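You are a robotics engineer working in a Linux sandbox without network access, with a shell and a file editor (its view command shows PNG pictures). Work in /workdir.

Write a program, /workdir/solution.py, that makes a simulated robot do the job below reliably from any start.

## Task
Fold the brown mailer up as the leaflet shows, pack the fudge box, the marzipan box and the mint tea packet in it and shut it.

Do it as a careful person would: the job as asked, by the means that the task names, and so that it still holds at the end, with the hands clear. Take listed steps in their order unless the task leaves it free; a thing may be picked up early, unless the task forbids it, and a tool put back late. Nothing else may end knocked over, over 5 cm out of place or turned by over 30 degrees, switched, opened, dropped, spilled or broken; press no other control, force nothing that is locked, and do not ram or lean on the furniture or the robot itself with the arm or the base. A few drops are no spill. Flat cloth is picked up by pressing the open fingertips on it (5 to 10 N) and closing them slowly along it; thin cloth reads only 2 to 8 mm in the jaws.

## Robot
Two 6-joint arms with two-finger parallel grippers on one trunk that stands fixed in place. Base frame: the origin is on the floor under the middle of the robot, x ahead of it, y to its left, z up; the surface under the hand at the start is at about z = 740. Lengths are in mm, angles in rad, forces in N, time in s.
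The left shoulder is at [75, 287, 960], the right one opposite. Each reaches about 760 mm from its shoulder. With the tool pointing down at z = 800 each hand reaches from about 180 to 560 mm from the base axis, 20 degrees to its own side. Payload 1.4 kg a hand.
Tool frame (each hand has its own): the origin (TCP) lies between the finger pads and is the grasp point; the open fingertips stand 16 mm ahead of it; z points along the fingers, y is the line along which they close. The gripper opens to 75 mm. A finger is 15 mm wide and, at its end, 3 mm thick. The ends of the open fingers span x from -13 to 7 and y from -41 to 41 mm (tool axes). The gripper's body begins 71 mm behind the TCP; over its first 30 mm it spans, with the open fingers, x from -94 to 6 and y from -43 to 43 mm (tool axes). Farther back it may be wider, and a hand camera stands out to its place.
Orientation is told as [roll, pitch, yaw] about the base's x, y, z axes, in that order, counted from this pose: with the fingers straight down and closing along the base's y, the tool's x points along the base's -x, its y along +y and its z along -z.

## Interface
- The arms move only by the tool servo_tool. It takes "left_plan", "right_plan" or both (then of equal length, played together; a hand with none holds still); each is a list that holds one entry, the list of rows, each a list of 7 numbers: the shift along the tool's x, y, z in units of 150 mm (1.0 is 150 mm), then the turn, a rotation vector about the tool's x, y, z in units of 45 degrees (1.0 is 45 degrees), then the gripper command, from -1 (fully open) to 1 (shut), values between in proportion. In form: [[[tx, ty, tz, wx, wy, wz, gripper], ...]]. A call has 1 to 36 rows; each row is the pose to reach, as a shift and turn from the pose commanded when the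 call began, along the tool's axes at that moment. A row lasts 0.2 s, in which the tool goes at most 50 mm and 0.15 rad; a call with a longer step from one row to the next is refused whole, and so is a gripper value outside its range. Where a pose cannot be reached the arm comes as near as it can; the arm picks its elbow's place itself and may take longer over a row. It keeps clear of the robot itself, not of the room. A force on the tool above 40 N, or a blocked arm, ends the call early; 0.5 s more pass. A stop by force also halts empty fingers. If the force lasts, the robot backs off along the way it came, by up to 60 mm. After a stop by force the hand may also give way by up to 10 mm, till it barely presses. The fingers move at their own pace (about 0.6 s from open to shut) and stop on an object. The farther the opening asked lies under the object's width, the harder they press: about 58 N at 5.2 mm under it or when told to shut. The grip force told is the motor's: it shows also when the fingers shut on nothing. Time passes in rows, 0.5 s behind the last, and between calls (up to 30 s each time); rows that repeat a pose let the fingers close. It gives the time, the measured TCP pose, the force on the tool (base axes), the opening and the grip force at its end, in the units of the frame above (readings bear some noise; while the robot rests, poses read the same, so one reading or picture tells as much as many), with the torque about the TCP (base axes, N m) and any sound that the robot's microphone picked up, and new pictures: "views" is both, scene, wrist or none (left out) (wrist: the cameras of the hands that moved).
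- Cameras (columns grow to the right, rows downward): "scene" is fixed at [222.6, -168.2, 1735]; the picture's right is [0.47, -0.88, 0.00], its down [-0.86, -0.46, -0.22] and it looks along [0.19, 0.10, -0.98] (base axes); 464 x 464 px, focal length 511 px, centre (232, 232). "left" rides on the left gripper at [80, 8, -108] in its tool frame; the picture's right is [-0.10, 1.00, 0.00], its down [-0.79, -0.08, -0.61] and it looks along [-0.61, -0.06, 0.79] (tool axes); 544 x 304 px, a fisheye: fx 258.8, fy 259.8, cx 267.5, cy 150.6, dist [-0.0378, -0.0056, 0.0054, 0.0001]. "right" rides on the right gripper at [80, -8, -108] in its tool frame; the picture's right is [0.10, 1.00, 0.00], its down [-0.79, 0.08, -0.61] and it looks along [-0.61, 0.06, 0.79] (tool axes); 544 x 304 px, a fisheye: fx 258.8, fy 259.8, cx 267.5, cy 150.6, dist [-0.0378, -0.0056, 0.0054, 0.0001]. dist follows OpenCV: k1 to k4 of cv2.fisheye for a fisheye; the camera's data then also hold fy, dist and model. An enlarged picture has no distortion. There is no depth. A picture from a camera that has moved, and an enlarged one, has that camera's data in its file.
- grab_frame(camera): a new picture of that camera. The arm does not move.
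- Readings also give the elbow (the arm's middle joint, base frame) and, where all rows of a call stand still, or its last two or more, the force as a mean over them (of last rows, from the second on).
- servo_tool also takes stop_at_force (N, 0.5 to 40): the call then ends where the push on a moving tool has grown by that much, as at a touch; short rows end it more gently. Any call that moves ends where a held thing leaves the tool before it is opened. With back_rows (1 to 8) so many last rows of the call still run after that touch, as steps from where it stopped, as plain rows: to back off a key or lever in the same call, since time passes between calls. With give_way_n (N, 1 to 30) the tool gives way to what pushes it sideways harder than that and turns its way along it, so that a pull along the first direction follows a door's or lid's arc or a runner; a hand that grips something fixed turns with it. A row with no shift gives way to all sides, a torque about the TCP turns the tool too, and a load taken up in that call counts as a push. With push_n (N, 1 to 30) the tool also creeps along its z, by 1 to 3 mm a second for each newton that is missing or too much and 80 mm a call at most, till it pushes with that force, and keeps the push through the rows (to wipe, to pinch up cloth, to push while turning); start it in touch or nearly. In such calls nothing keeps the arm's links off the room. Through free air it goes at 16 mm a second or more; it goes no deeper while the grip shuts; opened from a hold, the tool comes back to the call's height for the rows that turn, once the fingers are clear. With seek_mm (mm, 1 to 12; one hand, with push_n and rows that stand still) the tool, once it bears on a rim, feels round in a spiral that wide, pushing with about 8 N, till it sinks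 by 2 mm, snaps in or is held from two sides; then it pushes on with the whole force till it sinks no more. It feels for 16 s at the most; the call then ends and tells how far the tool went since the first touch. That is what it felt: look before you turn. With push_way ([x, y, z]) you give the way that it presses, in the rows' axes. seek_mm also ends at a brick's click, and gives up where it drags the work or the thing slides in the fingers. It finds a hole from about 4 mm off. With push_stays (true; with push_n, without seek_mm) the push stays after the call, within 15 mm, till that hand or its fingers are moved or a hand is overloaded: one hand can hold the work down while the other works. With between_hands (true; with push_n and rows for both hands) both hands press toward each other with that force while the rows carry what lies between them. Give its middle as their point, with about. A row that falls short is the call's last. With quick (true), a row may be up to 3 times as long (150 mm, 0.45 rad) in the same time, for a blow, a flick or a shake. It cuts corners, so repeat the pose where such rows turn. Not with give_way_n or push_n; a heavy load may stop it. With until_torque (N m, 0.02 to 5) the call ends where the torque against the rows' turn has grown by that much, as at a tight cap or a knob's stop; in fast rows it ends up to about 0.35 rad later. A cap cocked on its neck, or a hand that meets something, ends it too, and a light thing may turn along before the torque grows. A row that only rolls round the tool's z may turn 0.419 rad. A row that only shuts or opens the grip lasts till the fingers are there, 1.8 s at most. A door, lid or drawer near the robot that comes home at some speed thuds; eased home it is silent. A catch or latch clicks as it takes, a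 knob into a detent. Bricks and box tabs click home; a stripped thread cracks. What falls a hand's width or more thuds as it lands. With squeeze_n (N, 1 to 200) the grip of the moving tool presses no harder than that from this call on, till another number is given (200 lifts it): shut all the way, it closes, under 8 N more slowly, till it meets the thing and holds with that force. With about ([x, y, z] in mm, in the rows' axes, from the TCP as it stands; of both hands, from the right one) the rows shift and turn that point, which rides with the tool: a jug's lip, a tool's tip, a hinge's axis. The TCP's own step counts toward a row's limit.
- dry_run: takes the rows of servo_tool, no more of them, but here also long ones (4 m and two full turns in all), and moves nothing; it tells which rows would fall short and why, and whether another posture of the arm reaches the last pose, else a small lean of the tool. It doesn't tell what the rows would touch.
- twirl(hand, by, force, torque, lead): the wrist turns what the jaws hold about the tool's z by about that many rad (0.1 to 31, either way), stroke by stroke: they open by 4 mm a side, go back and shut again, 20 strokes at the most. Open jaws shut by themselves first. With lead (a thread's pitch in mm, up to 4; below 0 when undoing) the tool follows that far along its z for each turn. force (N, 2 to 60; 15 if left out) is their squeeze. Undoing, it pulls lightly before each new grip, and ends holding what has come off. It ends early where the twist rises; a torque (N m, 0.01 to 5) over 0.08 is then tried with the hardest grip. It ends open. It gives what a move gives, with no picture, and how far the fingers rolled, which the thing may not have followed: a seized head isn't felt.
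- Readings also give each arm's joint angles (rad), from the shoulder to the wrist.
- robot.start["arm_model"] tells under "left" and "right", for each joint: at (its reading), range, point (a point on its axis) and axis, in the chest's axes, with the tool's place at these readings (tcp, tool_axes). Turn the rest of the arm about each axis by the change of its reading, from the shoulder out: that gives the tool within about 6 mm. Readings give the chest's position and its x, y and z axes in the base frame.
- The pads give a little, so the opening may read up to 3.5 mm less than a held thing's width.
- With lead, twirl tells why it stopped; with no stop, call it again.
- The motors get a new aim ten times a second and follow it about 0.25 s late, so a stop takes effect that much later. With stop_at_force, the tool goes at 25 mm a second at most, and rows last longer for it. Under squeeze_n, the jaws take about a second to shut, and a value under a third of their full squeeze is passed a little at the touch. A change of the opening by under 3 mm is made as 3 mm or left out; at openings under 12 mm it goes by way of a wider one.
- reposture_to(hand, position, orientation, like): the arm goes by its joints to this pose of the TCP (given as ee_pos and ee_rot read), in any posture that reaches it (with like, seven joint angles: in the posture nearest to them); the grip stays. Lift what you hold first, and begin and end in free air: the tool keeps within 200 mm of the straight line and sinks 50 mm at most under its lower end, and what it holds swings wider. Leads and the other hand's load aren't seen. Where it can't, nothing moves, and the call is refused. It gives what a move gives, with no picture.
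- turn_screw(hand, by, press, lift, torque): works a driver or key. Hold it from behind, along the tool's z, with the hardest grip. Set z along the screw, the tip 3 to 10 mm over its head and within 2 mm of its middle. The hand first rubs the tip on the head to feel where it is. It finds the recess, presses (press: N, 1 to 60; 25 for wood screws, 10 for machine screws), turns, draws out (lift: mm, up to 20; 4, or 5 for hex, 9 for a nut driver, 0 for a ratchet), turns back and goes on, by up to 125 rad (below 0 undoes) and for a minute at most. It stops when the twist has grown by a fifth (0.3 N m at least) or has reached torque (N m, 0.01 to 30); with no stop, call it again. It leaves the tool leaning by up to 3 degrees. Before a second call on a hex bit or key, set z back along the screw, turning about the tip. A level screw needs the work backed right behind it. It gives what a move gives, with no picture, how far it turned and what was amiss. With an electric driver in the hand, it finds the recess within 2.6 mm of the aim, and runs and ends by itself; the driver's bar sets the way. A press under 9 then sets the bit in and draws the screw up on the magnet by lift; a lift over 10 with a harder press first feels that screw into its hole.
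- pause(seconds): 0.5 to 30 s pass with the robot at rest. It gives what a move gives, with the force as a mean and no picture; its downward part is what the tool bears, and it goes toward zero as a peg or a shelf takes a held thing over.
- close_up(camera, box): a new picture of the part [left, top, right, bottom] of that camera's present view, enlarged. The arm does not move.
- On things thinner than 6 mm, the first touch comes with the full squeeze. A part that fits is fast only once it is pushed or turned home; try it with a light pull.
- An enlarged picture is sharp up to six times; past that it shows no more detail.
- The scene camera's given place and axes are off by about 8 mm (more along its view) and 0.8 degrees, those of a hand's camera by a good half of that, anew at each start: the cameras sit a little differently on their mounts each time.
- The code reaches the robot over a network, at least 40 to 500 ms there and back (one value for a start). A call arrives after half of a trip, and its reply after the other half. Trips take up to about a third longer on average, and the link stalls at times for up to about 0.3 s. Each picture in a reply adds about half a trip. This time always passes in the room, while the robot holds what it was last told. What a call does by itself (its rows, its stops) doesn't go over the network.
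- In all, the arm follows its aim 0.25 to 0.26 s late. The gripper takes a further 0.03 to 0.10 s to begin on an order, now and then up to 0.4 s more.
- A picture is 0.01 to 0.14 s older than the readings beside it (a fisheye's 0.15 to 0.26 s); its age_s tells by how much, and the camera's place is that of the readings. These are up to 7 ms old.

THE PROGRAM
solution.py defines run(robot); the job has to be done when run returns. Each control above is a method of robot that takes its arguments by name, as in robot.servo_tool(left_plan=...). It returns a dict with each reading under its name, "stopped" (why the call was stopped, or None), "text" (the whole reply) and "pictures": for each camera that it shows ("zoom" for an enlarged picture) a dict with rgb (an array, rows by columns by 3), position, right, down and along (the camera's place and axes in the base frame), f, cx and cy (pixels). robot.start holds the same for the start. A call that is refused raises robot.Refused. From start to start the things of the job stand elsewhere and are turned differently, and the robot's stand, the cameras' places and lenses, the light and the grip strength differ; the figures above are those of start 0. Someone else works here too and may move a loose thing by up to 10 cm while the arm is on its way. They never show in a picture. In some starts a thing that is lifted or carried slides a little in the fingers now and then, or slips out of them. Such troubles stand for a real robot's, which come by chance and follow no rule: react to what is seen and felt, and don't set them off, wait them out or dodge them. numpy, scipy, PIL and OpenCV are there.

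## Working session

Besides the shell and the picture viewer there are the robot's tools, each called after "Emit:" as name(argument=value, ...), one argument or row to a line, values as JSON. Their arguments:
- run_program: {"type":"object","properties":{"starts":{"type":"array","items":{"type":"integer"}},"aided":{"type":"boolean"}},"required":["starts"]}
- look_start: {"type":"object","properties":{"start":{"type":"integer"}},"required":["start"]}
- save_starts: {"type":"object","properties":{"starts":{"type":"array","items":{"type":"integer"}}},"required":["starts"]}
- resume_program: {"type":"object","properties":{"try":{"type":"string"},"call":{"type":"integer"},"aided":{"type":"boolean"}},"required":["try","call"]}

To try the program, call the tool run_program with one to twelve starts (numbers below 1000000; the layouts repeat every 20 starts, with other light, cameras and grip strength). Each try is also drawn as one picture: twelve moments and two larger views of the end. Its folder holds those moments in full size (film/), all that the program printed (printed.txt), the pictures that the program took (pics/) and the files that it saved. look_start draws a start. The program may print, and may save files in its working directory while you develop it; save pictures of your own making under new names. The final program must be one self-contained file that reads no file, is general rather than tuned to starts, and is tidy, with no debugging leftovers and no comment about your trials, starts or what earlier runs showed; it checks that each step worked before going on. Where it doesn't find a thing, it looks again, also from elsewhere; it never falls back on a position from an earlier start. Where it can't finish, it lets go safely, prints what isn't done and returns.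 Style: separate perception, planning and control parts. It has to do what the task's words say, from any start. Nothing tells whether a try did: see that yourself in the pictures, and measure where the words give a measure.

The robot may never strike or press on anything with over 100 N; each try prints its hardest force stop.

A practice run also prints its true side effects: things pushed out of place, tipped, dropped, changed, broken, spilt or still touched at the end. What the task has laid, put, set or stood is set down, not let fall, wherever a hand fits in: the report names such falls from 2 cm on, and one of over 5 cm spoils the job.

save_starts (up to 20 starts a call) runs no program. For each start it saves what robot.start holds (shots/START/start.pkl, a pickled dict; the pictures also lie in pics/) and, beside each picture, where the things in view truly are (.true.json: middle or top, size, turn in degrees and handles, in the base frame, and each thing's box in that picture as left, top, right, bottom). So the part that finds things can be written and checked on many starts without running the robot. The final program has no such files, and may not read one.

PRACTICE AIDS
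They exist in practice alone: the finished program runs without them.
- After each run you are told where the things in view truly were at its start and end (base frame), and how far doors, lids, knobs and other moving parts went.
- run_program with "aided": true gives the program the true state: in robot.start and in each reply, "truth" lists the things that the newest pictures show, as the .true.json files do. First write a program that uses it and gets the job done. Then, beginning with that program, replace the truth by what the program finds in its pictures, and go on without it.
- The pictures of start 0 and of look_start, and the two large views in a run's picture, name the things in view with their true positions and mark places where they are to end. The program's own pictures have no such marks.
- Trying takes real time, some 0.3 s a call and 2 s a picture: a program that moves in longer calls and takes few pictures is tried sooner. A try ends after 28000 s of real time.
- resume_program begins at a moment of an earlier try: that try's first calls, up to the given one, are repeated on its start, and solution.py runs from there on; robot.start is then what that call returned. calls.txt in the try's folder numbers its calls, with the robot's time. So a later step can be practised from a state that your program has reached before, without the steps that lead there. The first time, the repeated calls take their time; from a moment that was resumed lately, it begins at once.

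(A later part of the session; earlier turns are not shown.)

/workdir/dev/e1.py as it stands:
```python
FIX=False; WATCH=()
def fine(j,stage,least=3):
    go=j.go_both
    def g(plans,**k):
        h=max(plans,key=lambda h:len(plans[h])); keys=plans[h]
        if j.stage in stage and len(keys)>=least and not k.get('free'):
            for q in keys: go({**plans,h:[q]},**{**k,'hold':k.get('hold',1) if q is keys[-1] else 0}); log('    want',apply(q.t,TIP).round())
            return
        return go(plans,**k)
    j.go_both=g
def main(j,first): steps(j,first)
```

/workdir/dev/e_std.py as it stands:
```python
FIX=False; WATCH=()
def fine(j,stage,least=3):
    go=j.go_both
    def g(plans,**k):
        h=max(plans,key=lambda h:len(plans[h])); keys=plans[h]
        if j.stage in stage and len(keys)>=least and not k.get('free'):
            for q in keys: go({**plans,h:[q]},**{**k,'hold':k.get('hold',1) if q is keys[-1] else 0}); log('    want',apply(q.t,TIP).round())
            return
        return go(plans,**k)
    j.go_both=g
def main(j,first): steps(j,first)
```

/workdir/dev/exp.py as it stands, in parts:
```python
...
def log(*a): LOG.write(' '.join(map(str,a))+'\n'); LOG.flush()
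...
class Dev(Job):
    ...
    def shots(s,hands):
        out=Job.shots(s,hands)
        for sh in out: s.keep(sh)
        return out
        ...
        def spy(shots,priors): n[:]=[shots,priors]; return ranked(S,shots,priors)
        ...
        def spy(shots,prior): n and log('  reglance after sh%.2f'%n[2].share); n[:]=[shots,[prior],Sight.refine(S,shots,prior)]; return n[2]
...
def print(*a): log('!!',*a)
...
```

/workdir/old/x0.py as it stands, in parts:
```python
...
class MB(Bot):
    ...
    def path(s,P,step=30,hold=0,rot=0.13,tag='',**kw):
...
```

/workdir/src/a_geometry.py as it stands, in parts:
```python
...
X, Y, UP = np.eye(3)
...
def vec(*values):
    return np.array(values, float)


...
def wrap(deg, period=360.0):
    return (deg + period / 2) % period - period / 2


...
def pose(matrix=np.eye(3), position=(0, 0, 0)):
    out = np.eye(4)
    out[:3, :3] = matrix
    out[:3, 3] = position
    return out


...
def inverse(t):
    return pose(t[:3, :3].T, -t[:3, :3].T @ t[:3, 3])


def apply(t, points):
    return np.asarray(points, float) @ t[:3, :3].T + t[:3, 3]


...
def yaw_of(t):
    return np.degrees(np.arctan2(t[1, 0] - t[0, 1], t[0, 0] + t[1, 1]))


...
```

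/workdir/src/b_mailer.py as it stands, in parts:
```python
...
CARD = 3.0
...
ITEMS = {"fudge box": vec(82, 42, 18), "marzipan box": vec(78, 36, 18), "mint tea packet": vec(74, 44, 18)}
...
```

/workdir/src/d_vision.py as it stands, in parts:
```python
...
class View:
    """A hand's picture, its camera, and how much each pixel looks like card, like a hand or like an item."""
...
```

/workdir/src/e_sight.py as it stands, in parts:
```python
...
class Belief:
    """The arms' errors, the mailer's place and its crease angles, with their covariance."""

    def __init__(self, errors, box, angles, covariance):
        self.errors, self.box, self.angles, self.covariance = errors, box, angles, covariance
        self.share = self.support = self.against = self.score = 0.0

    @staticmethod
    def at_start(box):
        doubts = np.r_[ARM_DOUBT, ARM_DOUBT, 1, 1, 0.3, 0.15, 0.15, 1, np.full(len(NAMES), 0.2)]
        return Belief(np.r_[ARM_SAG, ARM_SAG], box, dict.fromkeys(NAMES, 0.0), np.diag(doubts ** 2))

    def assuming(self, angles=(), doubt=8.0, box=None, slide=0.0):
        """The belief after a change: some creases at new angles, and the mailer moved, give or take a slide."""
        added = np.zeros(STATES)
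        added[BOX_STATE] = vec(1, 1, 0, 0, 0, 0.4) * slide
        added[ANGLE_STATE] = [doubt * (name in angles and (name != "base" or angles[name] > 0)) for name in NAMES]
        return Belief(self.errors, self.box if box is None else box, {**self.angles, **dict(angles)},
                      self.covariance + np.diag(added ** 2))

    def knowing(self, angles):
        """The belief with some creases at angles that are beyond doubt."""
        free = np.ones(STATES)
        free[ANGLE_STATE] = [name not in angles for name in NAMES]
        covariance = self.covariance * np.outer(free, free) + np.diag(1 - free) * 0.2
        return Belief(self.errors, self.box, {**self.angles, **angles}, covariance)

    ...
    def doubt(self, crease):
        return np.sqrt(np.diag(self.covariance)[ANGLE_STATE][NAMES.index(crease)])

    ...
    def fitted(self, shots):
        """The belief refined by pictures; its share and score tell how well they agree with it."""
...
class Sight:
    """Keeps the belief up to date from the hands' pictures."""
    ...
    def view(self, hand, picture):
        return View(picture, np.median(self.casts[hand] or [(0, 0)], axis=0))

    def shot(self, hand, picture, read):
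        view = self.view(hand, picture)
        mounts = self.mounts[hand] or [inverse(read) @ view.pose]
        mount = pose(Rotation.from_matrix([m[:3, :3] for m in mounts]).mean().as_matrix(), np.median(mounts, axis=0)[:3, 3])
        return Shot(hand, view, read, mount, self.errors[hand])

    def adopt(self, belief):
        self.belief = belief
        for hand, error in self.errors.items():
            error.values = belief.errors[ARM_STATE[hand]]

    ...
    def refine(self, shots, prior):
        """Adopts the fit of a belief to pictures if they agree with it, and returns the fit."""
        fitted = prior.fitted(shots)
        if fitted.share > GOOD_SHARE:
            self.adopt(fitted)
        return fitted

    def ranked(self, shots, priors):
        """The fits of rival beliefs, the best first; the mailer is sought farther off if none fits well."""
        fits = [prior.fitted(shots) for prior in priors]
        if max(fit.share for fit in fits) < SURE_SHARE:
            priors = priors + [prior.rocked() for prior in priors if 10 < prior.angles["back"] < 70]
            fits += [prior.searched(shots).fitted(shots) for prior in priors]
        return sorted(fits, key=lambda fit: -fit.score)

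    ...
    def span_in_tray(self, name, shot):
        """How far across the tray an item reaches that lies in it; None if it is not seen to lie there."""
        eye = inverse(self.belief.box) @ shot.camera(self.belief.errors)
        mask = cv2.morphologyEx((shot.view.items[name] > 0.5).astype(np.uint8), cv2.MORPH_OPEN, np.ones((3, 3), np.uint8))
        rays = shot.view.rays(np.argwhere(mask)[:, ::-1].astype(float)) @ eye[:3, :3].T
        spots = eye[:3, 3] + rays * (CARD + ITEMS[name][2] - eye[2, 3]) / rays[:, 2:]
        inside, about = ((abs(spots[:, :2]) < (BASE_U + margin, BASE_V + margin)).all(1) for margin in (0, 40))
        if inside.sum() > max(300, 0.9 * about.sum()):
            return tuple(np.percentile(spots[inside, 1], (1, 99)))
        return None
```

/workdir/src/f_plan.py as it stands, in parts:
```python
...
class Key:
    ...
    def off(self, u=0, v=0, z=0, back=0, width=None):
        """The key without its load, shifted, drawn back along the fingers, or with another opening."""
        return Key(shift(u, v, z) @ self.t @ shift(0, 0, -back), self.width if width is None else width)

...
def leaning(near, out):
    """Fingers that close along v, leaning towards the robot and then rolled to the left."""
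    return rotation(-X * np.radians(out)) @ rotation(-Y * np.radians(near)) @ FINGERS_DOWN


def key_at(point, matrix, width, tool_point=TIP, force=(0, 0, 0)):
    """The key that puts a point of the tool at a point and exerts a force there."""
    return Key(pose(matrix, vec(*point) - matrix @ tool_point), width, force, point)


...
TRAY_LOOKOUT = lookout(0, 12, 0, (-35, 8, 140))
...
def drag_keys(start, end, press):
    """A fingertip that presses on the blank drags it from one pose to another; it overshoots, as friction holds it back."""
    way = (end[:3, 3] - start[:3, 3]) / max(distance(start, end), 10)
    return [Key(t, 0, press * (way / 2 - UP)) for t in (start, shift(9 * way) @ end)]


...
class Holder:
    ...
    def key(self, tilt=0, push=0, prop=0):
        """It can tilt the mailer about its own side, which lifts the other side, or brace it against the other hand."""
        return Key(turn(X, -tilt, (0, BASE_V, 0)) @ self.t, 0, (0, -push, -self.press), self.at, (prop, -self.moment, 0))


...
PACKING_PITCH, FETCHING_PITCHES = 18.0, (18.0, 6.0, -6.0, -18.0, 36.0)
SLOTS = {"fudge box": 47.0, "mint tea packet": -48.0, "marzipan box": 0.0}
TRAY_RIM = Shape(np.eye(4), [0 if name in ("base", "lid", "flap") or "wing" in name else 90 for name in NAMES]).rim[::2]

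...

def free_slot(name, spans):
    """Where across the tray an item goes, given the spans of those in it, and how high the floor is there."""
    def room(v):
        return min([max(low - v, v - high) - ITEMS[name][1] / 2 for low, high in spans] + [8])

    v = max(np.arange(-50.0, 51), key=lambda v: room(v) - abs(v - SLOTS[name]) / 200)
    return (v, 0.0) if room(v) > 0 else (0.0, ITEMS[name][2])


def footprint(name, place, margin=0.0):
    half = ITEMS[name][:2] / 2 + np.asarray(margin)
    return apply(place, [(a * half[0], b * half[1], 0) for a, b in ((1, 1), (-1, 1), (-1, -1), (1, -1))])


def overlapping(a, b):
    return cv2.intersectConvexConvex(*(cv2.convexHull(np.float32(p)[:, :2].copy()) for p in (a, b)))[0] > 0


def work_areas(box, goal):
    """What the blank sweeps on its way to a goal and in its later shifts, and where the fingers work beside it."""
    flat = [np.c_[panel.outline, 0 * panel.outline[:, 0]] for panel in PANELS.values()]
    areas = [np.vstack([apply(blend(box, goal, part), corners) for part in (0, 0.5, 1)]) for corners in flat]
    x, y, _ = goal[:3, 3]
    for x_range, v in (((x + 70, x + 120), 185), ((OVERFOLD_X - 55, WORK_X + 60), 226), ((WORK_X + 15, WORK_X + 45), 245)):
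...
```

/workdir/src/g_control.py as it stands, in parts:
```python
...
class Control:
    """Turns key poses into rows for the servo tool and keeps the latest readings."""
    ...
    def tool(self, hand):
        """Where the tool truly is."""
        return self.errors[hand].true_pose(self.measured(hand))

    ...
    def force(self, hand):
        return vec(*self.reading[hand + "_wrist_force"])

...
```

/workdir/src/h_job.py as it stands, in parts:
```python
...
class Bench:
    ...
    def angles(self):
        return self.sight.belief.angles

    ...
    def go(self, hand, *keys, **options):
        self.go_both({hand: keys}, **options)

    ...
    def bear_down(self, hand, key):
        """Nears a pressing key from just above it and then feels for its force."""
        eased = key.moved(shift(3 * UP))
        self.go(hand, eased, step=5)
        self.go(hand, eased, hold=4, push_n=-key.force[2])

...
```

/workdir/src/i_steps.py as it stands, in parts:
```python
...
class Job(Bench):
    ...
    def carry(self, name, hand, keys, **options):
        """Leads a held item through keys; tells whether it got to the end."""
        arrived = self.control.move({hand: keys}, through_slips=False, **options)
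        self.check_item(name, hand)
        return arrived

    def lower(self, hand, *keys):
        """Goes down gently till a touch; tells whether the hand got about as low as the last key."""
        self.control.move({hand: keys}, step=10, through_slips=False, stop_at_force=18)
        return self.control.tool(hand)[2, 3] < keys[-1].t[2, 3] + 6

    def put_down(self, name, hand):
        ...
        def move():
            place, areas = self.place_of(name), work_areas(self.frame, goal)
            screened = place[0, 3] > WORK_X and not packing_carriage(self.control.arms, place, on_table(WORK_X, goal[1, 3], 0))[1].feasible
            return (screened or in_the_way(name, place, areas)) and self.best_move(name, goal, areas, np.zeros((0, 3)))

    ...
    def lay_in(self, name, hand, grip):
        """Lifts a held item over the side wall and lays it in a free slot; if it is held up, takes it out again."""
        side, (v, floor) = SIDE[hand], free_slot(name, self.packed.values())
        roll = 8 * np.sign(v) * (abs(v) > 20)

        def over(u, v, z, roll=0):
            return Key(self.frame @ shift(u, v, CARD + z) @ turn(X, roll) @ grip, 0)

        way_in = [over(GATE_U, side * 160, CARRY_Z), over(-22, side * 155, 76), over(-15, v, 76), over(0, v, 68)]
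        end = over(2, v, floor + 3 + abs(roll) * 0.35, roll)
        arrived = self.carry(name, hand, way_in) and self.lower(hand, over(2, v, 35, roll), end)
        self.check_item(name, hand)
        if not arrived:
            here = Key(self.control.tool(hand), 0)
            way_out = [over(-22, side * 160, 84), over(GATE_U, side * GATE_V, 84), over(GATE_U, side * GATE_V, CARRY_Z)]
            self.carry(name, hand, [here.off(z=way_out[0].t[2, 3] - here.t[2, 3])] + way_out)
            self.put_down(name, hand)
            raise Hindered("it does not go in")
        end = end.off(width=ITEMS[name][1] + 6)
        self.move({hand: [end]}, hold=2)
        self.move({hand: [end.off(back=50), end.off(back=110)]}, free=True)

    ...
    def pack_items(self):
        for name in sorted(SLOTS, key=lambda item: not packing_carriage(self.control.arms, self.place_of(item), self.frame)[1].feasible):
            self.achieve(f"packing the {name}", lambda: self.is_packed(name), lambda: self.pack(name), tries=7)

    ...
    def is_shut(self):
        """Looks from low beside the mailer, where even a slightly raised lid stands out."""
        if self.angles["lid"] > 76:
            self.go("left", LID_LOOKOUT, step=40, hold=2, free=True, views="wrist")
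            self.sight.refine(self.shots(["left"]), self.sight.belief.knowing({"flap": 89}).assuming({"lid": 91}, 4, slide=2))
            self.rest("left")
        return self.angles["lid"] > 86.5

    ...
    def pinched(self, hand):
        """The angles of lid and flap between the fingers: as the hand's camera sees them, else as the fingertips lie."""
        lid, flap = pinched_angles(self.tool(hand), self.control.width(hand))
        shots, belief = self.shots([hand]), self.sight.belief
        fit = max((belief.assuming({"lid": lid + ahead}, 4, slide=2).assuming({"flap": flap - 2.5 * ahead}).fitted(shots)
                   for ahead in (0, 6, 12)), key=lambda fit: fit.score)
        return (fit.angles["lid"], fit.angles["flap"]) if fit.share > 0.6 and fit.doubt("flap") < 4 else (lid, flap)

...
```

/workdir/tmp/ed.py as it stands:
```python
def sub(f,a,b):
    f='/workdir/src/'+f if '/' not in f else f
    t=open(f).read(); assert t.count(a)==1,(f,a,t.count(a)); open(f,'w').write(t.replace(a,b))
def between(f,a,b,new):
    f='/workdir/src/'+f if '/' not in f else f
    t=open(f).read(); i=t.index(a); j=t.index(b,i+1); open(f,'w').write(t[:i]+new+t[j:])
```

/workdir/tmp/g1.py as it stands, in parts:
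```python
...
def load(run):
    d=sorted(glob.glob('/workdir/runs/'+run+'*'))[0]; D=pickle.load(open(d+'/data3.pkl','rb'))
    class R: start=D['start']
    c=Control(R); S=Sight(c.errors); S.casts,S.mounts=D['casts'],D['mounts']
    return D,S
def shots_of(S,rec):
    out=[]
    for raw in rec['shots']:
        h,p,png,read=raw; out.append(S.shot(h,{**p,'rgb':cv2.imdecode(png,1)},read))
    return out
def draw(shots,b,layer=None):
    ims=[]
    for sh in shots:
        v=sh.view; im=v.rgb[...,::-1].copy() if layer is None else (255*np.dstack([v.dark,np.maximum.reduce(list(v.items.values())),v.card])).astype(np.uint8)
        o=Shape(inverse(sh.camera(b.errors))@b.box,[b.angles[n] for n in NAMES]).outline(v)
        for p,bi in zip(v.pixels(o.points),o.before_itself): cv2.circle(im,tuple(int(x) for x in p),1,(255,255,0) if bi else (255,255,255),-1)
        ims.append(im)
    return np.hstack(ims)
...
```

```bash
cd /workdir && cat dev/lib.py; cat tmp/g1.py; cat runs/139_start13/pics/333_left.json; ls runs/139_start13/pics | tail -3; cat src/d_vision.py
```

```text
import sys,glob,pickle,os
for f in sorted(glob.glob('/workdir/src/*.py')): exec(compile(open(f).read(),f,'exec'),globals())
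np.set_printoptions(precision=2,suppress=True,linewidth=200)
START=pickle.load(open('/workdir/shots/5/start.pkl','rb'))
ARMS={h:Arm(START,h) for h in SIDE}
def margin(h,keys,box,side=None):
    m=9
    for k in keys:
        k=k.on_side(side or h).moved(box); a=ARMS[h]
        m=min(m,a.solve(k.t)[1],a.solve(a.loaded(k.t,k.force,k.at,k.moment))[1])
        P=apply(k.t,hand_corners(k.width)); pts=a.forward(a.solve(k.t)[0])[1]
        P=np.vstack([P,pts[3:5]]); r=np.r_[np.zeros(len(P)-2),59,49]
        g=np.hypot(np.maximum(P[:,0]-TRUNK_FRONT,0),np.maximum(P[:,2]-TRUNK_TOP,0))-r
        if g.min()<5: m=min(m,-0.99)
    return m
def rmap(jobs,xs=range(280,401,20),ys=(-60,0,60,120),rs=(-20,0,20)):
    print('x\\y,rot',*['%d,%d'%(y,r) for r in rs for y in ys])
    for x in xs: print(x,*[('| ' if y==ys[0] else '')+'%3d'%np.clip(100*min(margin(j[0],j[1],on_table(x,y,r),*j[2:]) for j in jobs),-99,99) for r in rs for y in ys])
def low(keys): return [int(apply(k.t,hand_corners(k.width))[hand_corners(0)[:,2]<10,2].min()) for k in keys]
def box_cloud(lo,hi):
    g=np.stack(np.meshgrid(*[np.linspace(a,b,int((b-a)/6)+2) for a,b in zip(lo,hi)]),-1).reshape(-1,3)
    return g[((g==lo)|(g==hi)).any(1)]
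BODY=np.vstack([box_cloud((-100,-45,-110),(6,45,-71)),box_cloud((70,-28,-142),(100,28,-108)),box_cloud((-80,-35,-200),(-8,35,-110))])
def clear(k,ang,lim=12):
    P=apply(k.t,np.vstack([finger_cloud(k.width),BODY])); o={'table':P[:,2].min()}
    for n in PANELS:
        Q=apply(inverse(folded(n,ang)),P); o[n]=np.hypot(np.maximum(-inside(n,Q),0),np.maximum(abs(Q[:,2]-1.5)-1.5,0)).min()
    return {n.replace('left ','L').replace('right ','R'):int(d) for n,d in o.items() if d<lim}
from scipy.spatial import cKDTree
def gap(k1,k2):
    P,Q=[apply(k.t,np.vstack([finger_cloud(k.width),BODY])) for k in (k1,k2)]
    return int(cKDTree(P).query(Q)[0].min())
def hand_corners(width):
    """Corners of the fingers, the gripper's body and its camera, in the tool's axes."""
    finger = [(-6, 0, 16), (6, 0, 16), (-6, 3, 16), (6, 3, 16), (-30, 10, -17), (6, 10, -17),
              (-55, 19, -38), (-95, 24, -57), (6, 24, -60)]
    fingers = [(x, s * (width / 2 + y), z) for x, y, z in finger for s in (1, -1)]
    body = [(x, y, z) for x in (-100, 6) for y in (-45, 45) for z in (-71, -110)]
    camera = [(x, y, z) for x in (70, 100) for y in (-28, 28) for z in (-108, -142)]
    return np.array(fingers + body + camera, float)
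import sys; sys.path.insert(0,'/workdir/dev')
from lib import *
def load(run):
    d=sorted(glob.glob('/workdir/runs/'+run+'*'))[0]; D=pickle.load(open(d+'/data3.pkl','rb'))
    class R: start=D['start']
    c=Control(R); S=Sight(c.errors); S.casts,S.mounts=D['casts'],D['mounts']
    return D,S
def shots_of(S,rec):
    out=[]
    for raw in rec['shots']:
        h,p,png,read=raw; out.append(S.shot(h,{**p,'rgb':cv2.imdecode(png,1)},read))
    return out
def draw(shots,b,layer=None):
    ims=[]
    for sh in shots:
        v=sh.view; im=v.rgb[...,::-1].copy() if layer is None else (255*np.dstack([v.dark,np.maximum.reduce(list(v.items.values())),v.card])).astype(np.uint8)
        o=Shape(inverse(sh.camera(b.errors))@b.box,[b.angles[n] for n in NAMES]).outline(v)
        for p,bi in zip(v.pixels(o.points),o.before_itself): cv2.circle(im,tuple(int(x) for x in p),1,(255,255,0) if bi else (255,255,255),-1)
        ims.append(im)
    return np.hstack(ims)
if __name__=='__main__':
    D,S=load(sys.argv[1]); rows=[]
    recs=[r for r in D['data'] if r['stage']==int(sys.argv[2]) and r['kind']==sys.argv[3]]
    for i in sys.argv[4:]:
        r=recs[int(i)]; sh=shots_of(S,r); p=Belief(*r['priors'][0]); f=p.fitted(sh); print(f.share,f.support,f.against,(f.box-p.box)[:3,3],np.median(S.casts[sh[0].hand],0),np.exp(np.median(sh[0].view.light[GRIPPER_IN_PICTURE])))
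        rows.append(np.hstack([draw(sh[:1],p),draw(sh[:1],f,1)]))
    cv2.imwrite('/workdir/tmp/a.png',np.vstack(rows))
{"position": [324.4, 305.3, 861.3], "right": [0.997, -0.0535, 0.0562], "down": [-0.0663, -0.2129, 0.9748], "along": [-0.0402, -0.9756, -0.2158], "f": 258.8, "cx": 267.5, "cy": 150.6, "fy": 259.8, "dist": [-0.0378, -0.0056, 0.0054, 0.0001], "model": "fisheye", "age_s": 0.205}332_right.png
333_left.json
333_left.png


# ---------------------------------------------------------------- perception: pictures

CARD_TINT = vec(0.24, 0.37)
GRIPPER_IN_PICTURE = np.s_[280:300, 200:340]
COARSE = 4


def ramp(values, zero, one):
    return np.clip((values - zero) / (one - zero), 0, 1)


def tints(rgb):
    """Log ratios red to green and green to blue, and the log brightness."""
    logs = np.log(cv2.GaussianBlur(rgb.astype(np.float32), (0, 0), 0.7) + 4)
    return logs[..., 0] - logs[..., 1], logs[..., 1] - logs[..., 2], logs.max(2)


def colour_cast(rgb):
    """How far the card in a picture is off its usual tint; None if little card shows."""
    red, yellow, light = tints(rgb)
    card = (red > 0.13) & (red < 0.42) & (yellow > 0.27) & (yellow < 0.65) & (light > np.log(90))
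    return vec(np.median(red[card]), np.median(yellow[card])) - CARD_TINT if card.mean() > 0.03 else None


class View:
    """A hand's picture, its camera, and how much each pixel looks like card, like a hand or like an item."""

    def __init__(self, picture, cast):
        axes = np.column_stack([picture["right"], picture["down"], picture["along"]])
        self.pose = pose(Rotation.from_matrix(axes).as_matrix(), picture["position"])
        self.focal, self.centre = vec(picture["f"], picture["fy"]), vec(picture["cx"], picture["cy"])
        self.angles = np.linspace(0, 1.45, 300)
        self.radii = self.angles * np.polyval([*picture["dist"][::-1], 1], self.angles ** 2)
        self.rgb = picture["rgb"]
        red, yellow, self.light = tints(self.rgb)
        self.red, self.yellow = red, yellow = red - float(cast[0]), yellow - float(cast[1])
        brown, off_brown = 0.53 * red + 0.85 * yellow, 0.85 * red - 0.53 * yellow
        over_hand = self.light - float(np.median(self.light[GRIPPER_IN_PICTURE]))
        self.card = ramp(brown - 0.14 * ramp(over_hand, 0.7, 0.2), 0.27, 0.38) * ramp(abs(off_brown + 0.01), 0.17, 0.08)
        self.items = {"fudge box": ramp(yellow, 0.7, 0.9) * ramp(off_brown, -0.12, -0.22) * ramp(red, -0.1, 0),
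                      "marzipan box": ramp(red, 0.35, 0.55) * ramp(off_brown, 0.17, 0.3),
                      "mint tea packet": ramp(0.7 * yellow - 0.7 * red, 0.42, 0.58) * ramp(red, -0.15, -0.27)}
        coloured = np.maximum.reduce(list(self.items.values()))
        self.dark = ramp(over_hand + 0.35 * ramp(off_brown, -0.08, -0.16), 0.85, 0.65) * (1 - np.maximum(self.card, coloured))
        self.cover = np.maximum(self.dark, coloured)
        self.size = vec(*self.light.shape[::-1])
        self.evidence = cv2.resize(self.card - np.clip(1 - self.card - self.cover, 0, 1), None, fx=1 / COARSE,
                                   fy=1 / COARSE, interpolation=cv2.INTER_AREA)

    def pixels(self, points):
        """Where points, given in the camera's axes, show."""
        aside = np.hypot(points[:, 0], points[:, 1]) + 1e-9
        radius = np.interp(np.arctan2(aside, points[:, 2]), self.angles, self.radii)
        return self.centre + self.focal * points[:, :2] * (radius / aside)[:, None]

    def rays(self, pixels):
        """The directions, in the camera's axes, in which pixels look."""
        flat = (pixels - self.centre) / self.focal
        radius = np.hypot(flat[:, 0], flat[:, 1]) + 1e-9
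        angle = np.interp(radius, self.radii, self.angles)
        return np.column_stack([flat * (np.sin(angle) / radius)[:, None], np.cos(angle)])

    def shows(self, pixels):
        in_circle = np.hypot(*((pixels - self.centre) / self.focal).T) < 1.02
        return in_circle & (pixels > 2).all(1) & (pixels < self.size - 3).all(1)

    def profiles(self, layer, pixels, normals, steps):
        """A layer's values along each normal, averaged a little across it."""
        along = pixels[:, None] + normals[:, None] * steps[:, None]
        sideways = (normals[:, ::-1] * (1.5, -1.5))[:, None]
        return np.mean([cv2.remap(layer, (along + k * sideways).astype(np.float32), None, cv2.INTER_LINEAR,
                                  borderMode=cv2.BORDER_REPLICATE) for k in (-1, 0, 1)], axis=0)

    def plain_patches(self):
        """Numbers the stretches of the picture that show no edge, no card and no hand; the rest is 0."""
        slopes = [cv2.Sobel(cv2.GaussianBlur(layer, (0, 0), 1.2), cv2.CV_32F, *way, scale=1 / 8)
                  for layer in (self.light, self.red, self.yellow) for way in ((1, 0), (0, 1))]
        plain = (np.linalg.norm(slopes, axis=0) < 0.03) & (self.card < 0.3) & (self.dark < 0.5)
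        return ndimage.label(ndimage.minimum_filter(plain, 3))[0]

    def card_within(self, polygons):
        """How much more card than ground shows within polygons, given in the camera's axes."""
        mask = np.zeros(self.evidence.shape, np.uint8)
        corners = ((self.pixels(np.vstack(polygons)) + 0.5) / COARSE - 0.5) * 16
        for polygon in np.split(corners.astype(np.int32), np.cumsum([len(p) for p in polygons])[:-1]):
            cv2.fillPoly(mask, [polygon], 1, shift=4)
        return float((mask * self.evidence).sum())


# ---------------------------------------------------------------- perception: fitting outlines to pictures

def twist(x, about=(0, 0, 0)):
    """The motion of a shift x[:3] and a turn x[3:] about a point."""
    matrix = rotation(np.radians(x[3:6]))
    return pose(matrix, x[:3] + about - matrix @ about)


def rigid_slopes(points, outward, frame):
    """How far points go outward for each unit of a twist in a frame's own axes."""
    matrix = frame[:3, :3]
    return np.hstack([outward @ matrix, np.radians(np.cross(points - frame[:3, 3], outward) @ matrix)])


class Outline:
    """Points of a model's outline in a camera's axes, and how they go outward with each parameter."""

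    def __init__(self, points, outward, slopes, lengths, before_itself=None):
        self.points, self.outward, self.slopes, self.lengths = points, outward, slopes, lengths
        self.before_itself = np.zeros(len(points), bool) if before_itself is None else before_itself


class Looks:
    """What tells a thing in a view: its own pixels, those that may hide it, and the layers that change at its edge."""

    def __init__(self, view, own, cover, layers):
        self.view, self.own, self.cover, self.layers = view, own, cover, layers

    def edges(self, pixels, normals, before_itself, spreads):
        """The likeliest offset of the edge along each normal, its clearness (0 to 1), and whether it is covered."""
        reach = int(min(45, 3 * spreads.max() + 3))
        steps = np.arange(-reach - 7.0, reach + 8)
        own, cover, light = (self.view.profiles(layer, pixels, normals, steps)
                             for layer in (self.own, self.cover, self.view.light))

        def mean(values, first, last):
            return sum(values[:, 7 + k:8 + k + 2 * reach] for k in range(first, last + 1)) / (last + 1 - first)

        ground = np.clip(1 - own - cover, 0, 1)
        to_ground = (0.5 * (mean(ground, 1, 1) - mean(ground, -1, -1) + mean(ground, 1, 3) - mean(ground, -3, -1))
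                     * ramp(mean(own, -7, -2), 0.15, 0.6))
        to_itself = (np.tanh(abs(mean(light, 1, 2) - mean(light, -2, -1)) / 0.25)
                     * ramp(mean(own, -7, -1), 0.3, 0.7) * ramp(mean(own, 2, 6), 0.5, 0.9))
        strength = np.where(before_itself[:, None], to_itself, to_ground)
        offsets = steps[7:-7]
        peaks = (strength >= np.roll(strength, 1, 1)) & (strength >= np.roll(strength, -1, 1))
        best = (peaks * strength / (1 + (offsets / (1.5 * spreads[:, None])) ** 2)).argmax(1)
        found = offsets[best] + ~before_itself * self.halfway(pixels + normals * offsets[best][:, None], normals)
        covered = np.maximum(mean(cover, -6, -3), mean(cover, 2, 5))[:, reach] > 0.5
        return found, ramp(strength[np.arange(len(best)), best], 0.15, 0.6), covered

    def halfway(self, pixels, normals):
        """How far along each normal the colour is half way from the inner to the outer one."""
        colours = np.dstack([self.view.profiles(layer, pixels, normals, np.arange(-5.0, 6)) for layer in self.layers])
        inner = colours[:, :3].mean(1)
        change = colours[:, -3:].mean(1) - inner
        part = np.einsum("nkc,nc->nk", colours[:, 2:-2] - inner[:, None], change)
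        return np.clip(3.5 - np.clip(part / ((change ** 2).sum(1)[:, None] + 1e-4), 0, 1).sum(1), -1.5, 1.5)

    def match(self, outline, prior):
        """Pairs an outline with edges. For each point: offset, spread, clearness, worth, whether seen, and slopes."""
        pixels = self.view.pixels(outline.points)
        normals = (self.view.pixels(outline.points + 0.1 * outline.outward) - pixels) * 10
        scale = np.linalg.norm(normals, axis=1)
        slopes = outline.slopes * scale[:, None]
        spreads = np.hypot(np.sqrt(((slopes @ prior) * slopes).sum(1)), 1 + 0.3 * scale)
        offsets, clear, covered = self.edges(pixels, normals / scale[:, None], outline.before_itself, spreads)
        worth = np.minimum(1, scale * outline.lengths / 10) * np.where(outline.before_itself, 0.4, 1)
        return offsets, spreads, clear, worth, ~covered, slopes


class Fit:
    """The parameters that lay a model's outlines on the edges in pictures, near a Gaussian prior about zero."""

    def __init__(self, all_looks, model, prior, rounds=8):
        firmness = np.linalg.inv(prior)
        self.x, self.covariance, self.share, self.support, self.against = np.zeros(len(prior)), prior, 0.0, 0.0, 0.0
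        for index in range(rounds):
            self.outlines = model(self.x)
            matches = [looks.match(outline, prior * 0.27 ** index)
                       for looks, outline in zip(all_looks, self.outlines) if len(outline.points)]
            if not matches:
                return
            offsets, spreads, clear, worth, seen, slopes = (np.concatenate(values) for values in zip(*matches))
            step = np.zeros(len(prior))
            for _ in range(3):
                weights = worth * clear / (1 + ((offsets - slopes @ step) / spreads) ** 2) ** 2 / (1.5 * spreads) ** 2
                normal = slopes.T * weights @ slopes + firmness
                step = np.linalg.solve(normal, slopes.T * weights @ offsets - firmness @ self.x)
            self.x = self.x + step
        self.covariance = np.linalg.inv(normal)
        self.worth, self.agrees = worth * seen, (clear > 0.3) & (abs(offsets - slopes @ step) < 1.5 * spreads)
        self.support, self.against = self.worth @ self.agrees, self.worth @ ~self.agrees
        self.share = self.support / (self.support + self.against + 1)


def polyline(corners, spacing):
    """Points along a line through corners, and its direction at each."""
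    points, directions = [], []
    for a, b in zip(corners, corners[1:]):
        count = max(1, round(np.linalg.norm(b - a) / spacing))
        points += [a + (b - a) * (k + 0.5) / count for k in range(count)]
        directions += [unit(b - a)] * count
    return np.array(points), np.array(directions)


def across(points, directions):
    """Unit vectors at right angles to lines and to the rays that see them, and how unshortened the lines show."""
    normals = np.cross(directions, points / np.linalg.norm(points, axis=1)[:, None])
    extent = np.linalg.norm(normals, axis=1) + 1e-9
    return normals / extent[:, None], extent


FINGER_OUTLINE = np.array([(6, 18.5, -36), (6, 14.8, -27), (6, 10.3, -17), (6, 6, -3), (6, 2.9, 16.3), (6, 0, 16.2),
                           (-5.5, 0, 16), (-21.8, 0, -4.5), (-34, 0, -25)])


def find_mount(view, tool, width):
    """Where the camera truly sits in the tool's axes, told by the outline of the open fingers; None if unclear."""
    nominal = inverse(view.pose) @ tool
    sides = [(s, *polyline((FINGER_OUTLINE + width / 2 * Y) * (1, s, 1), 1.5)) for s in (1, -1)]
    places = np.vstack([points for _, points, _ in sides])
    directions = np.vstack([s * along for s, _, along in sides])

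    def model(x):
        frame = nominal @ twist(x)
        points = apply(frame, places)
        outward, extent = across(points, directions @ frame[:3, :3].T)
        return [Outline(points, -outward, rigid_slopes(points, -outward, frame), 4 * extent)]

    fit = Fit([Looks(view, view.dark, 0 * view.dark, [view.light])], model, np.diag(vec(5, 5, 5, 0.4, 0.4, 0.4) ** 2), 9)
    return inverse(nominal @ twist(fit.x)) if fit.share > 0.92 else None


# ---------------------------------------------------------------- perception: how the mailer looks

def panel_rim():
    """Points along the panels' rims: panel, place, direction, and whether the rim is a crease there."""
    rim = []
    for index, (name, panel) in enumerate(PANELS.items()):
        hinges = [p for n, p in PANELS.items() if p.parent and name in (n, p.parent)]
        corners = [vec(*corner, CARD / 2) for corner in (*panel.outline, panel.outline[0])]
        for point, direction in zip(*polyline(corners, 5)):
            crease = any(abs((point - p.crease) @ p.outward) + abs(direction @ p.outward) < 0.1 for p in hinges)
            rim.append((index, *point, *direction, crease))
    rim = np.array(rim)
    return rim[:, 0].astype(int), rim[:, 1:4], rim[:, 4:7], rim[:, 7] > 0


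def panel_faces():
    """The planes that bound each panel, outward normal first."""
    faces = []
    for panel in PANELS.values():
        hull = cv2.convexHull(panel.outline.astype(np.float32))[:, 0].astype(float)
        normals = [unit((b[1] - a[1], a[0] - b[0], 0)) for a, b in zip(hull, np.roll(hull, -1, 0))]
        faces.append(np.array([(0, 0, 1, -CARD), (0, 0, -1, 0)] + [(*n, -n[:2] @ a) for n, a in zip(normals, hull)]))
    return faces


def lineage(name):
    return [name] + lineage(PANELS[name].parent) if name else []


RIM_PANEL, RIM_PLACE, RIM_DIRECTION, RIM_IS_CREASE = panel_rim()
FACES = panel_faces()
FIRST_FACE = np.cumsum([0] + [len(faces) for faces in FACES[:-1]])
MOVED_BY = np.array([[crease in lineage(name) for crease in NAMES] for name in NAMES])


class Shape:
    """The mailer at some crease angles, in the axes of a camera."""

    def __init__(self, place, angles):
        self.place, frames = place, {None: place}
        for (name, panel), angle in zip(PANELS.items(), angles):
            frames[name] = frames[panel.parent] @ turn(panel.axis, angle, panel.crease)
        self.frames = np.array([frames[name] for name in NAMES])
        self.rim = np.einsum("nij,nj->ni", self.frames[RIM_PANEL, :3, :3], RIM_PLACE) + self.frames[RIM_PANEL, :3, 3]

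    def polygons(self):
        return [self.rim[RIM_PANEL == index][::2] for index in range(len(NAMES))]

    def depths(self, points):
        """How far the ray towards each point goes to each panel; infinite where it misses."""
        faces = np.vstack([faces @ inverse(frame) for faces, frame in zip(FACES, self.frames)]).astype(np.float32)
        slope = faces[:, :3] @ (points.T / np.linalg.norm(points, axis=1)).astype(np.float32) + np.float32(1e-9)
        reach = -faces[:, 3:] / slope
        enter = np.maximum.reduceat(np.where(slope < 0, reach, 0), FIRST_FACE)
        leave = np.minimum.reduceat(np.where(slope > 0, reach, np.inf), FIRST_FACE)
        return np.where(enter < leave, enter, np.inf)

    def outline(self, view):
        """Where card ends in the picture; the parameters are the place's twist and the crease angles."""
        matrices, ranges = self.frames[RIM_PANEL, :3, :3], np.linalg.norm(self.rim, axis=1)
        along = np.einsum("nij,nj->ni", matrices, RIM_DIRECTION)
        outward, extent = across(self.rim, along)
        outward *= np.sign((outward * np.cross(along, matrices[:, :, 2])).sum(1))[:, None]
        half = np.where(RIM_IS_CREASE, 1, abs((outward * matrices[:, :, 2]).sum(1))) * CARD / 2
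        shown = np.flatnonzero(view.shows(view.pixels(self.rim)) & (extent > 0.3) & (ranges > 30))
        rim = self.rim + outward * half[:, None]
        beside = rim + outward * (1.0 + ranges / 200)[:, None]
        behind, before = np.split(self.depths(np.vstack([beside[shown], self.rim[shown]])) - np.tile(ranges[shown], 2), 2, 1)
        before[RIM_PANEL[shown], np.arange(len(shown))] = np.inf
        clear = (before.min(0) > -5) & (behind.min(0) > 9)
        rim, outward, panels, extent = (values[shown[clear]] for values in (rim, outward, RIM_PANEL, extent))
        pivots = np.array([apply(frame, panel.crease) for frame, panel in zip(self.frames, PANELS.values())])
        axes = np.array([frame[:3, :3] @ panel.axis for frame, panel in zip(self.frames, PANELS.values())])
        swings = np.einsum("nkj,kj->nk", np.cross(rim[:, None] - pivots, outward[:, None]), axes)
        slopes = np.hstack([rigid_slopes(rim, outward, self.place), np.radians(swings) * MOVED_BY[panels]])
        return Outline(rim, outward, slopes, 5 * extent, np.isfinite(behind.min(0)[clear]))
```

```bash
cd /workdir && cat > tmp/s1.py <<'E'
import sys,json; sys.path.insert(0,'/workdir/tmp')
exec(open('/workdir/tmp/g1.py').read().split("if __name__")[0])
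def last(run):
    d='/workdir/runs/'+run; D=pickle.load(open(d+'/data3.pkl','rb'))
    class R: start=D['start']
    c=Control(R); S=Sight(c.errors); S.casts,S.mounts=D['casts'],D['mounts']
    st=pickle.load(open(d+'/state3.pkl','rb'))[-1]; b=Belief(*st['belief'])
    rec=[r for r in D['data'] if r['kind']=='survey'][-1]; h,p,png,read=[r for r in rec['shots'] if r[0]=='left'][0]
    nominal=inverse(read)@View({**p,'rgb':cv2.imdecode(png,1)},(0,0)).pose
    f=sorted(glob.glob(d+'/pics/*_left.png'))[-1]; P=json.load(open(f[:-3]+'json')); P['rgb']=cv2.imread(f)[...,::-1].copy()
    sh=S.shot('left',P,View(P,(0,0)).pose@inverse(nominal))
    return S,b,sh,rec
if __name__=='__main__':
  rows=[]
  for run in sys.argv[1:]:
    S,b,sh,rec=last(run); print(run,'true',rec['ang']['lid'],'survey %.1f'%b.angles['lid'])
    fs=[]
    for lid in (78,84,91):
        f=b.knowing({'flap':88+.8*(91.5-lid)}).assuming({'lid':lid},4,slide=2).fitted([sh]); fs.append(f); print('   %d -> %.1f~%.1f sh%.2f sup%.0f score%.1f'%(lid,f.angles['lid'],f.doubt('lid'),f.share,f.support,f.score))
    pr=[b.knowing({'flap':88+.8*(91.5-lid)}).assuming({'lid':lid},4,slide=2) for lid in (80,91)]
    print('   with survey shots',[(round(f.angles['lid'],1),round(f.score)) for f in (p.fitted(shots_of(S,rec)[:2]+[sh]) for p in pr)])
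    rows.append(draw([sh],max(fs,key=lambda f:f.score)))
  rows+=[0*rows[0]]*(len(rows)%2)
  cv2.imwrite('/workdir/tmp/a.png',np.vstack([np.hstack(rows[i:i+2]) for i in range(0,len(rows),2)]))
E
python3 tmp/s1.py 139_start1 139_start2 139_start13 139_start5 139_start14 139_start16
```

```text
139_start1 true 80.4 survey 80.6
   78 -> 80.7~0.7 sh0.96 sup56 score160.4
   84 -> 80.8~0.8 sh0.96 sup56 score160.1
   91 -> 90.6~4.0 sh0.76 sup57 score141.8
   with survey shots [(np.float64(80.6), 438), (np.float64(90.5), 390)]
139_start2 true 80.0 survey 80.3
   78 -> 80.5~0.7 sh0.94 sup49 score137.7
   84 -> 80.8~0.8 sh0.94 sup49 score138.0
   91 -> 90.7~4.0 sh0.71 sup46 score116.4
   with survey shots [(np.float64(80.4), 404), (np.float64(90.5), 352)]
139_start13 true 80.4 survey 80.6
   78 -> 80.3~0.8 sh0.95 sup53 score147.4
   84 -> 80.7~0.8 sh0.95 sup54 score147.6
   91 -> 90.8~4.0 sh0.76 sup56 score131.8
   with survey shots [(np.float64(80.4), 423), (np.float64(90.6), 374)]
139_start5 true 91.5 survey 85.6
   78 -> 78.7~3.5 sh0.82 sup49 score143.0
   84 -> 87.9~1.3 sh0.95 sup49 score156.3
   91 -> 88.8~1.2 sh0.94 sup52 score158.0
   with survey shots [(np.float64(85.8), 426), (np.float64(88.9), 437)]
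139_start14 true 91.4 survey 85.4
   78 -> 77.2~3.3 sh0.83 sup49 score143.5
   84 -> 87.3~1.3 sh0.94 sup49 score154.5
   91 -> 88.8~1.1 sh0.92 sup54 score157.7
   with survey shots [(np.float64(85.7), 419), (np.float64(88.8), 426)]
139_start16 true 91.5 survey 86.7
   78 -> 78.0~1.7 sh0.80 sup49 score131.5
   84 -> 86.6~1.7 sh0.87 sup48 score139.8
   91 -> 89.5~1.1 sh0.86 sup60 score149.2
   with survey shots [(np.float64(86.5), 415), (np.float64(89.5), 429)]
```

View /workdir/tmp/a.png

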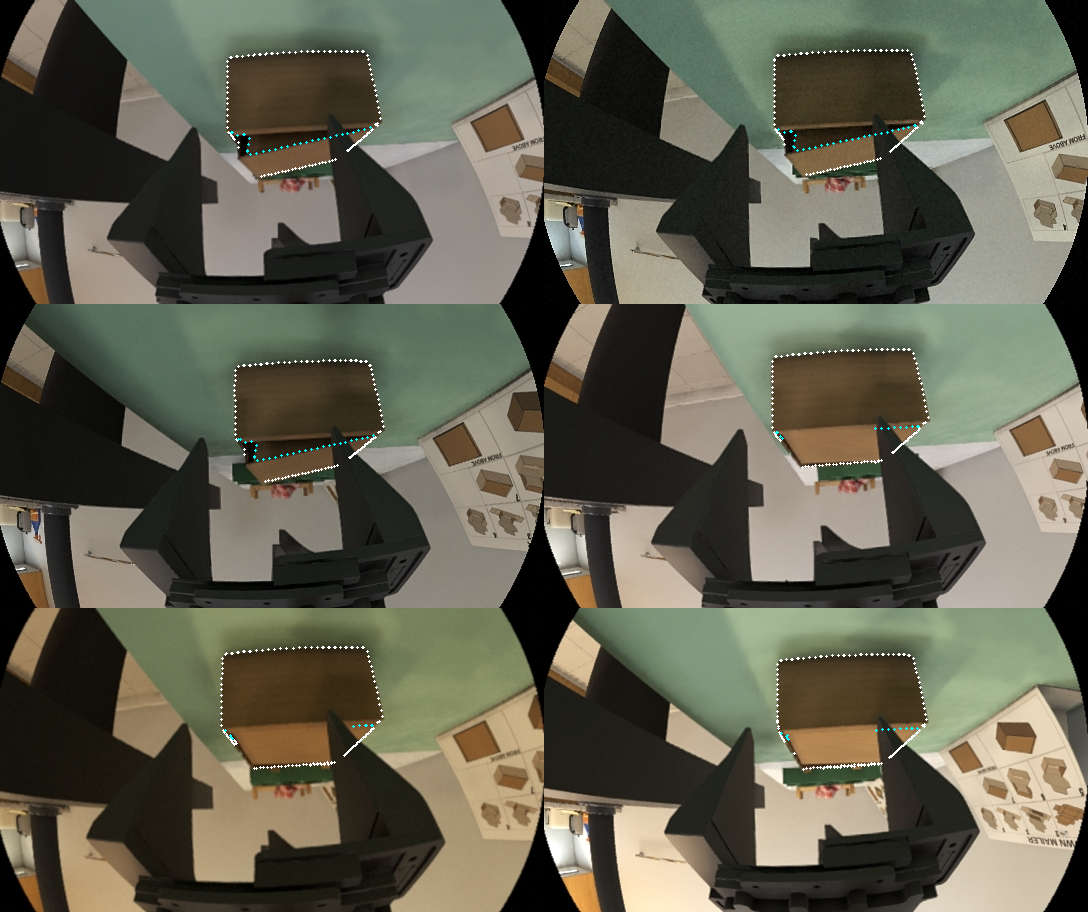

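```bash
cd /workdir && python3 - <<'E'
import sys; sys.path.insert(0,'tmp')
from ed import *
sub('src/f_plan.py','SLOTS = {"fudge box": 47.0, "mint tea packet": -48.0, "marzipan box": 0.0}\n','PACKED_V, WING_FOOT_V, FINGER_ROOM = 64.5, 71.0, 7.0\n')
between('src/f_plan.py','def free_slot(','def footprint(','''def free_slot(name, spans):
    """Where across the tray an item is let down, given the spans of those in it, and how high the floor is there."""
    _, width, height = ITEMS[name]

    def room(v):
        return min([max(low - v, v - high) - width / 2 for low, high in spans] + [FINGER_ROOM])

    places = np.arange(-75, 76 - width) + width / 2
    v = max(places, key=lambda v: room(v) - abs(v - clear_of_wings(name, v)) / 20 + v / 200)
    return (v, 0.0) if room(v) > 2 else (0.0, height)


def clear_of_wings(name, v):
    """The nearest place across the tray where the lid's wings come down beside an item and not on it."""
    return np.clip(v, ITEMS[name][1] / 2 - PACKED_V, PACKED_V - ITEMS[name][1] / 2)


def nudge_key(u, v, z, press=0):
    """Shut fingertips on an item in the tray."""
    return key_at((u, v, CARD + z), leaning(14, -10 * np.sign(v)), 0, force=-press * UP)


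''')
sub('src/i_steps.py','''        end = over(2, v, floor + 3 + abs(roll) * 0.35, roll)
        arrived = self.carry(name, hand, way_in) and self.lower(hand, over(2, v, 35, roll), end)
''','''        down, end = (over(2, place, floor + 3 + abs(roll) * 0.35, roll) for place in (v, clear_of_wings(name, v)))
        arrived = self.carry(name, hand, way_in) and self.lower(hand, over(2, v, 35, roll), down)
''')
sub('src/i_steps.py','''        end = end.off(width=ITEMS[name][1] + 6)
''','''        self.carry(name, hand, [end], step=3, hold=2)
        end = end.off(width=ITEMS[name][1] + 6)
''')
sub('src/i_steps.py','''        self.control.move({hand: keys}, step=10, through_slips=False, stop_at_force=18)
        return self.control.tool(hand)[2, 3] < keys[-1].t[2, 3] + 6
''','''        for _ in range(3):
            higher = [key for key in keys[:-1] if key.t[2, 3] < self.control.tool(hand)[2, 3]]
            self.control.move({hand: higher + [keys[-1]]}, step=10, through_slips=False, stop_at_force=18)
            if self.control.tool(hand)[2, 3] < keys[-1].t[2, 3] + 6:
                return True
            if self.control.force(hand)[2] > 11 or "left the tool" in str(self.control.reading["stopped"]):
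                break
        return False
''')
sub('src/i_steps.py','sorted(SLOTS, key','sorted(ITEMS, key')
sub('src/i_steps.py','''            self.sight.refine(self.shots(["left"]), self.sight.belief.knowing({"flap": 89}).assuming({"lid": 91}, 4, slide=2))
''','''            priors = [self.sight.belief.knowing({"flap": 161 - 0.8 * lid}).assuming({"lid": lid}, 4, slide=2)
                      for lid in (79, 85, 91)]
            self.sight.adopt(self.sight.likeliest(self.shots(["left"]), priors))
''')
sub('src/i_steps.py','''        shots, belief = self.shots([hand]), self.sight.belief
        fit = max((belief.assuming({"lid": lid + ahead}, 4, slide=2).assuming({"flap": flap - 2.5 * ahead}).fitted(shots)
                   for ahead in (0, 6, 12)), key=lambda fit: fit.score)
''','''        priors = [self.sight.belief.assuming({"lid": lid + ahead}, 4, slide=2).assuming({"flap": flap - 2.5 * ahead})
                  for ahead in (0, 6, 12)]
        fit = self.sight.likeliest(self.shots([hand]), priors)
''')
sub('src/e_sight.py','''    def ranked(self, shots, priors):''','''    @staticmethod
    def likeliest(shots, priors):
        return max((prior.fitted(shots) for prior in priors), key=lambda fit: fit.score)

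    def ranked(self, shots, priors):''')
sub('src/e_sight.py','''        rays = shot.view.rays(np.argwhere(mask)[:, ::-1].astype(float)) @ eye[:3, :3].T
''','''        patches = ndimage.label(ndimage.maximum_filter(mask, 5))[0] * mask
        largest = 1 + np.bincount(patches.ravel(), minlength=2)[1:].argmax()
        rays = shot.view.rays(np.argwhere(patches == largest)[:, ::-1].astype(float)) @ eye[:3, :3].T
''')
E
cat tmp/ed.py; cp dev/e_std.py dev/e1.py; cat >> dev/e1.py <<'E'
def main(j,first):
    j.stage=10
    def show():
        j.go('left',TRAY_LOOKOUT,step=45,hold=2,free=True,views='wrist'); sh=j.shots(['left'])[0]
        for n in ITEMS:
            t=j.spy.items[n]; log('  ',n[:4],vec(*j.sight.span_in_tray(n,sh)),apply(inverse(j.spy.tbox),t['centre']).round(),'%.0f'%wrap(t['yaw']-yaw_of(j.spy.tbox),180))
    show()
    for v,d in ((-51,10),(46,-10)):
        j.go('left',nudge_key(0,v,90),nudge_key(0,v,24),step=20,free=True)
        j.bear_down('left',nudge_key(0,v,18,3))
        ks=drag_keys(nudge_key(0,v,20).t,nudge_key(0,v+d,20).t,3)
        j.go('left',*ks,step=3,push_n=3)
        j.go('left',nudge_key(0,v+d,26),nudge_key(0,v+d,90),free=True)
        show()
E
sh mk.sh
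```

```text
def sub(f,a,b):
    f='/workdir/src/'+f if '/' not in f else f
    t=open(f).read(); assert t.count(a)==1,(f,a,t.count(a)); open(f,'w').write(t.replace(a,b))
def between(f,a,b,new):
    f='/workdir/src/'+f if '/' not in f else f
    t=open(f).read(); i=t.index(a); j=t.index(b,i+1); open(f,'w').write(t[:i]+new+t[j:])
```

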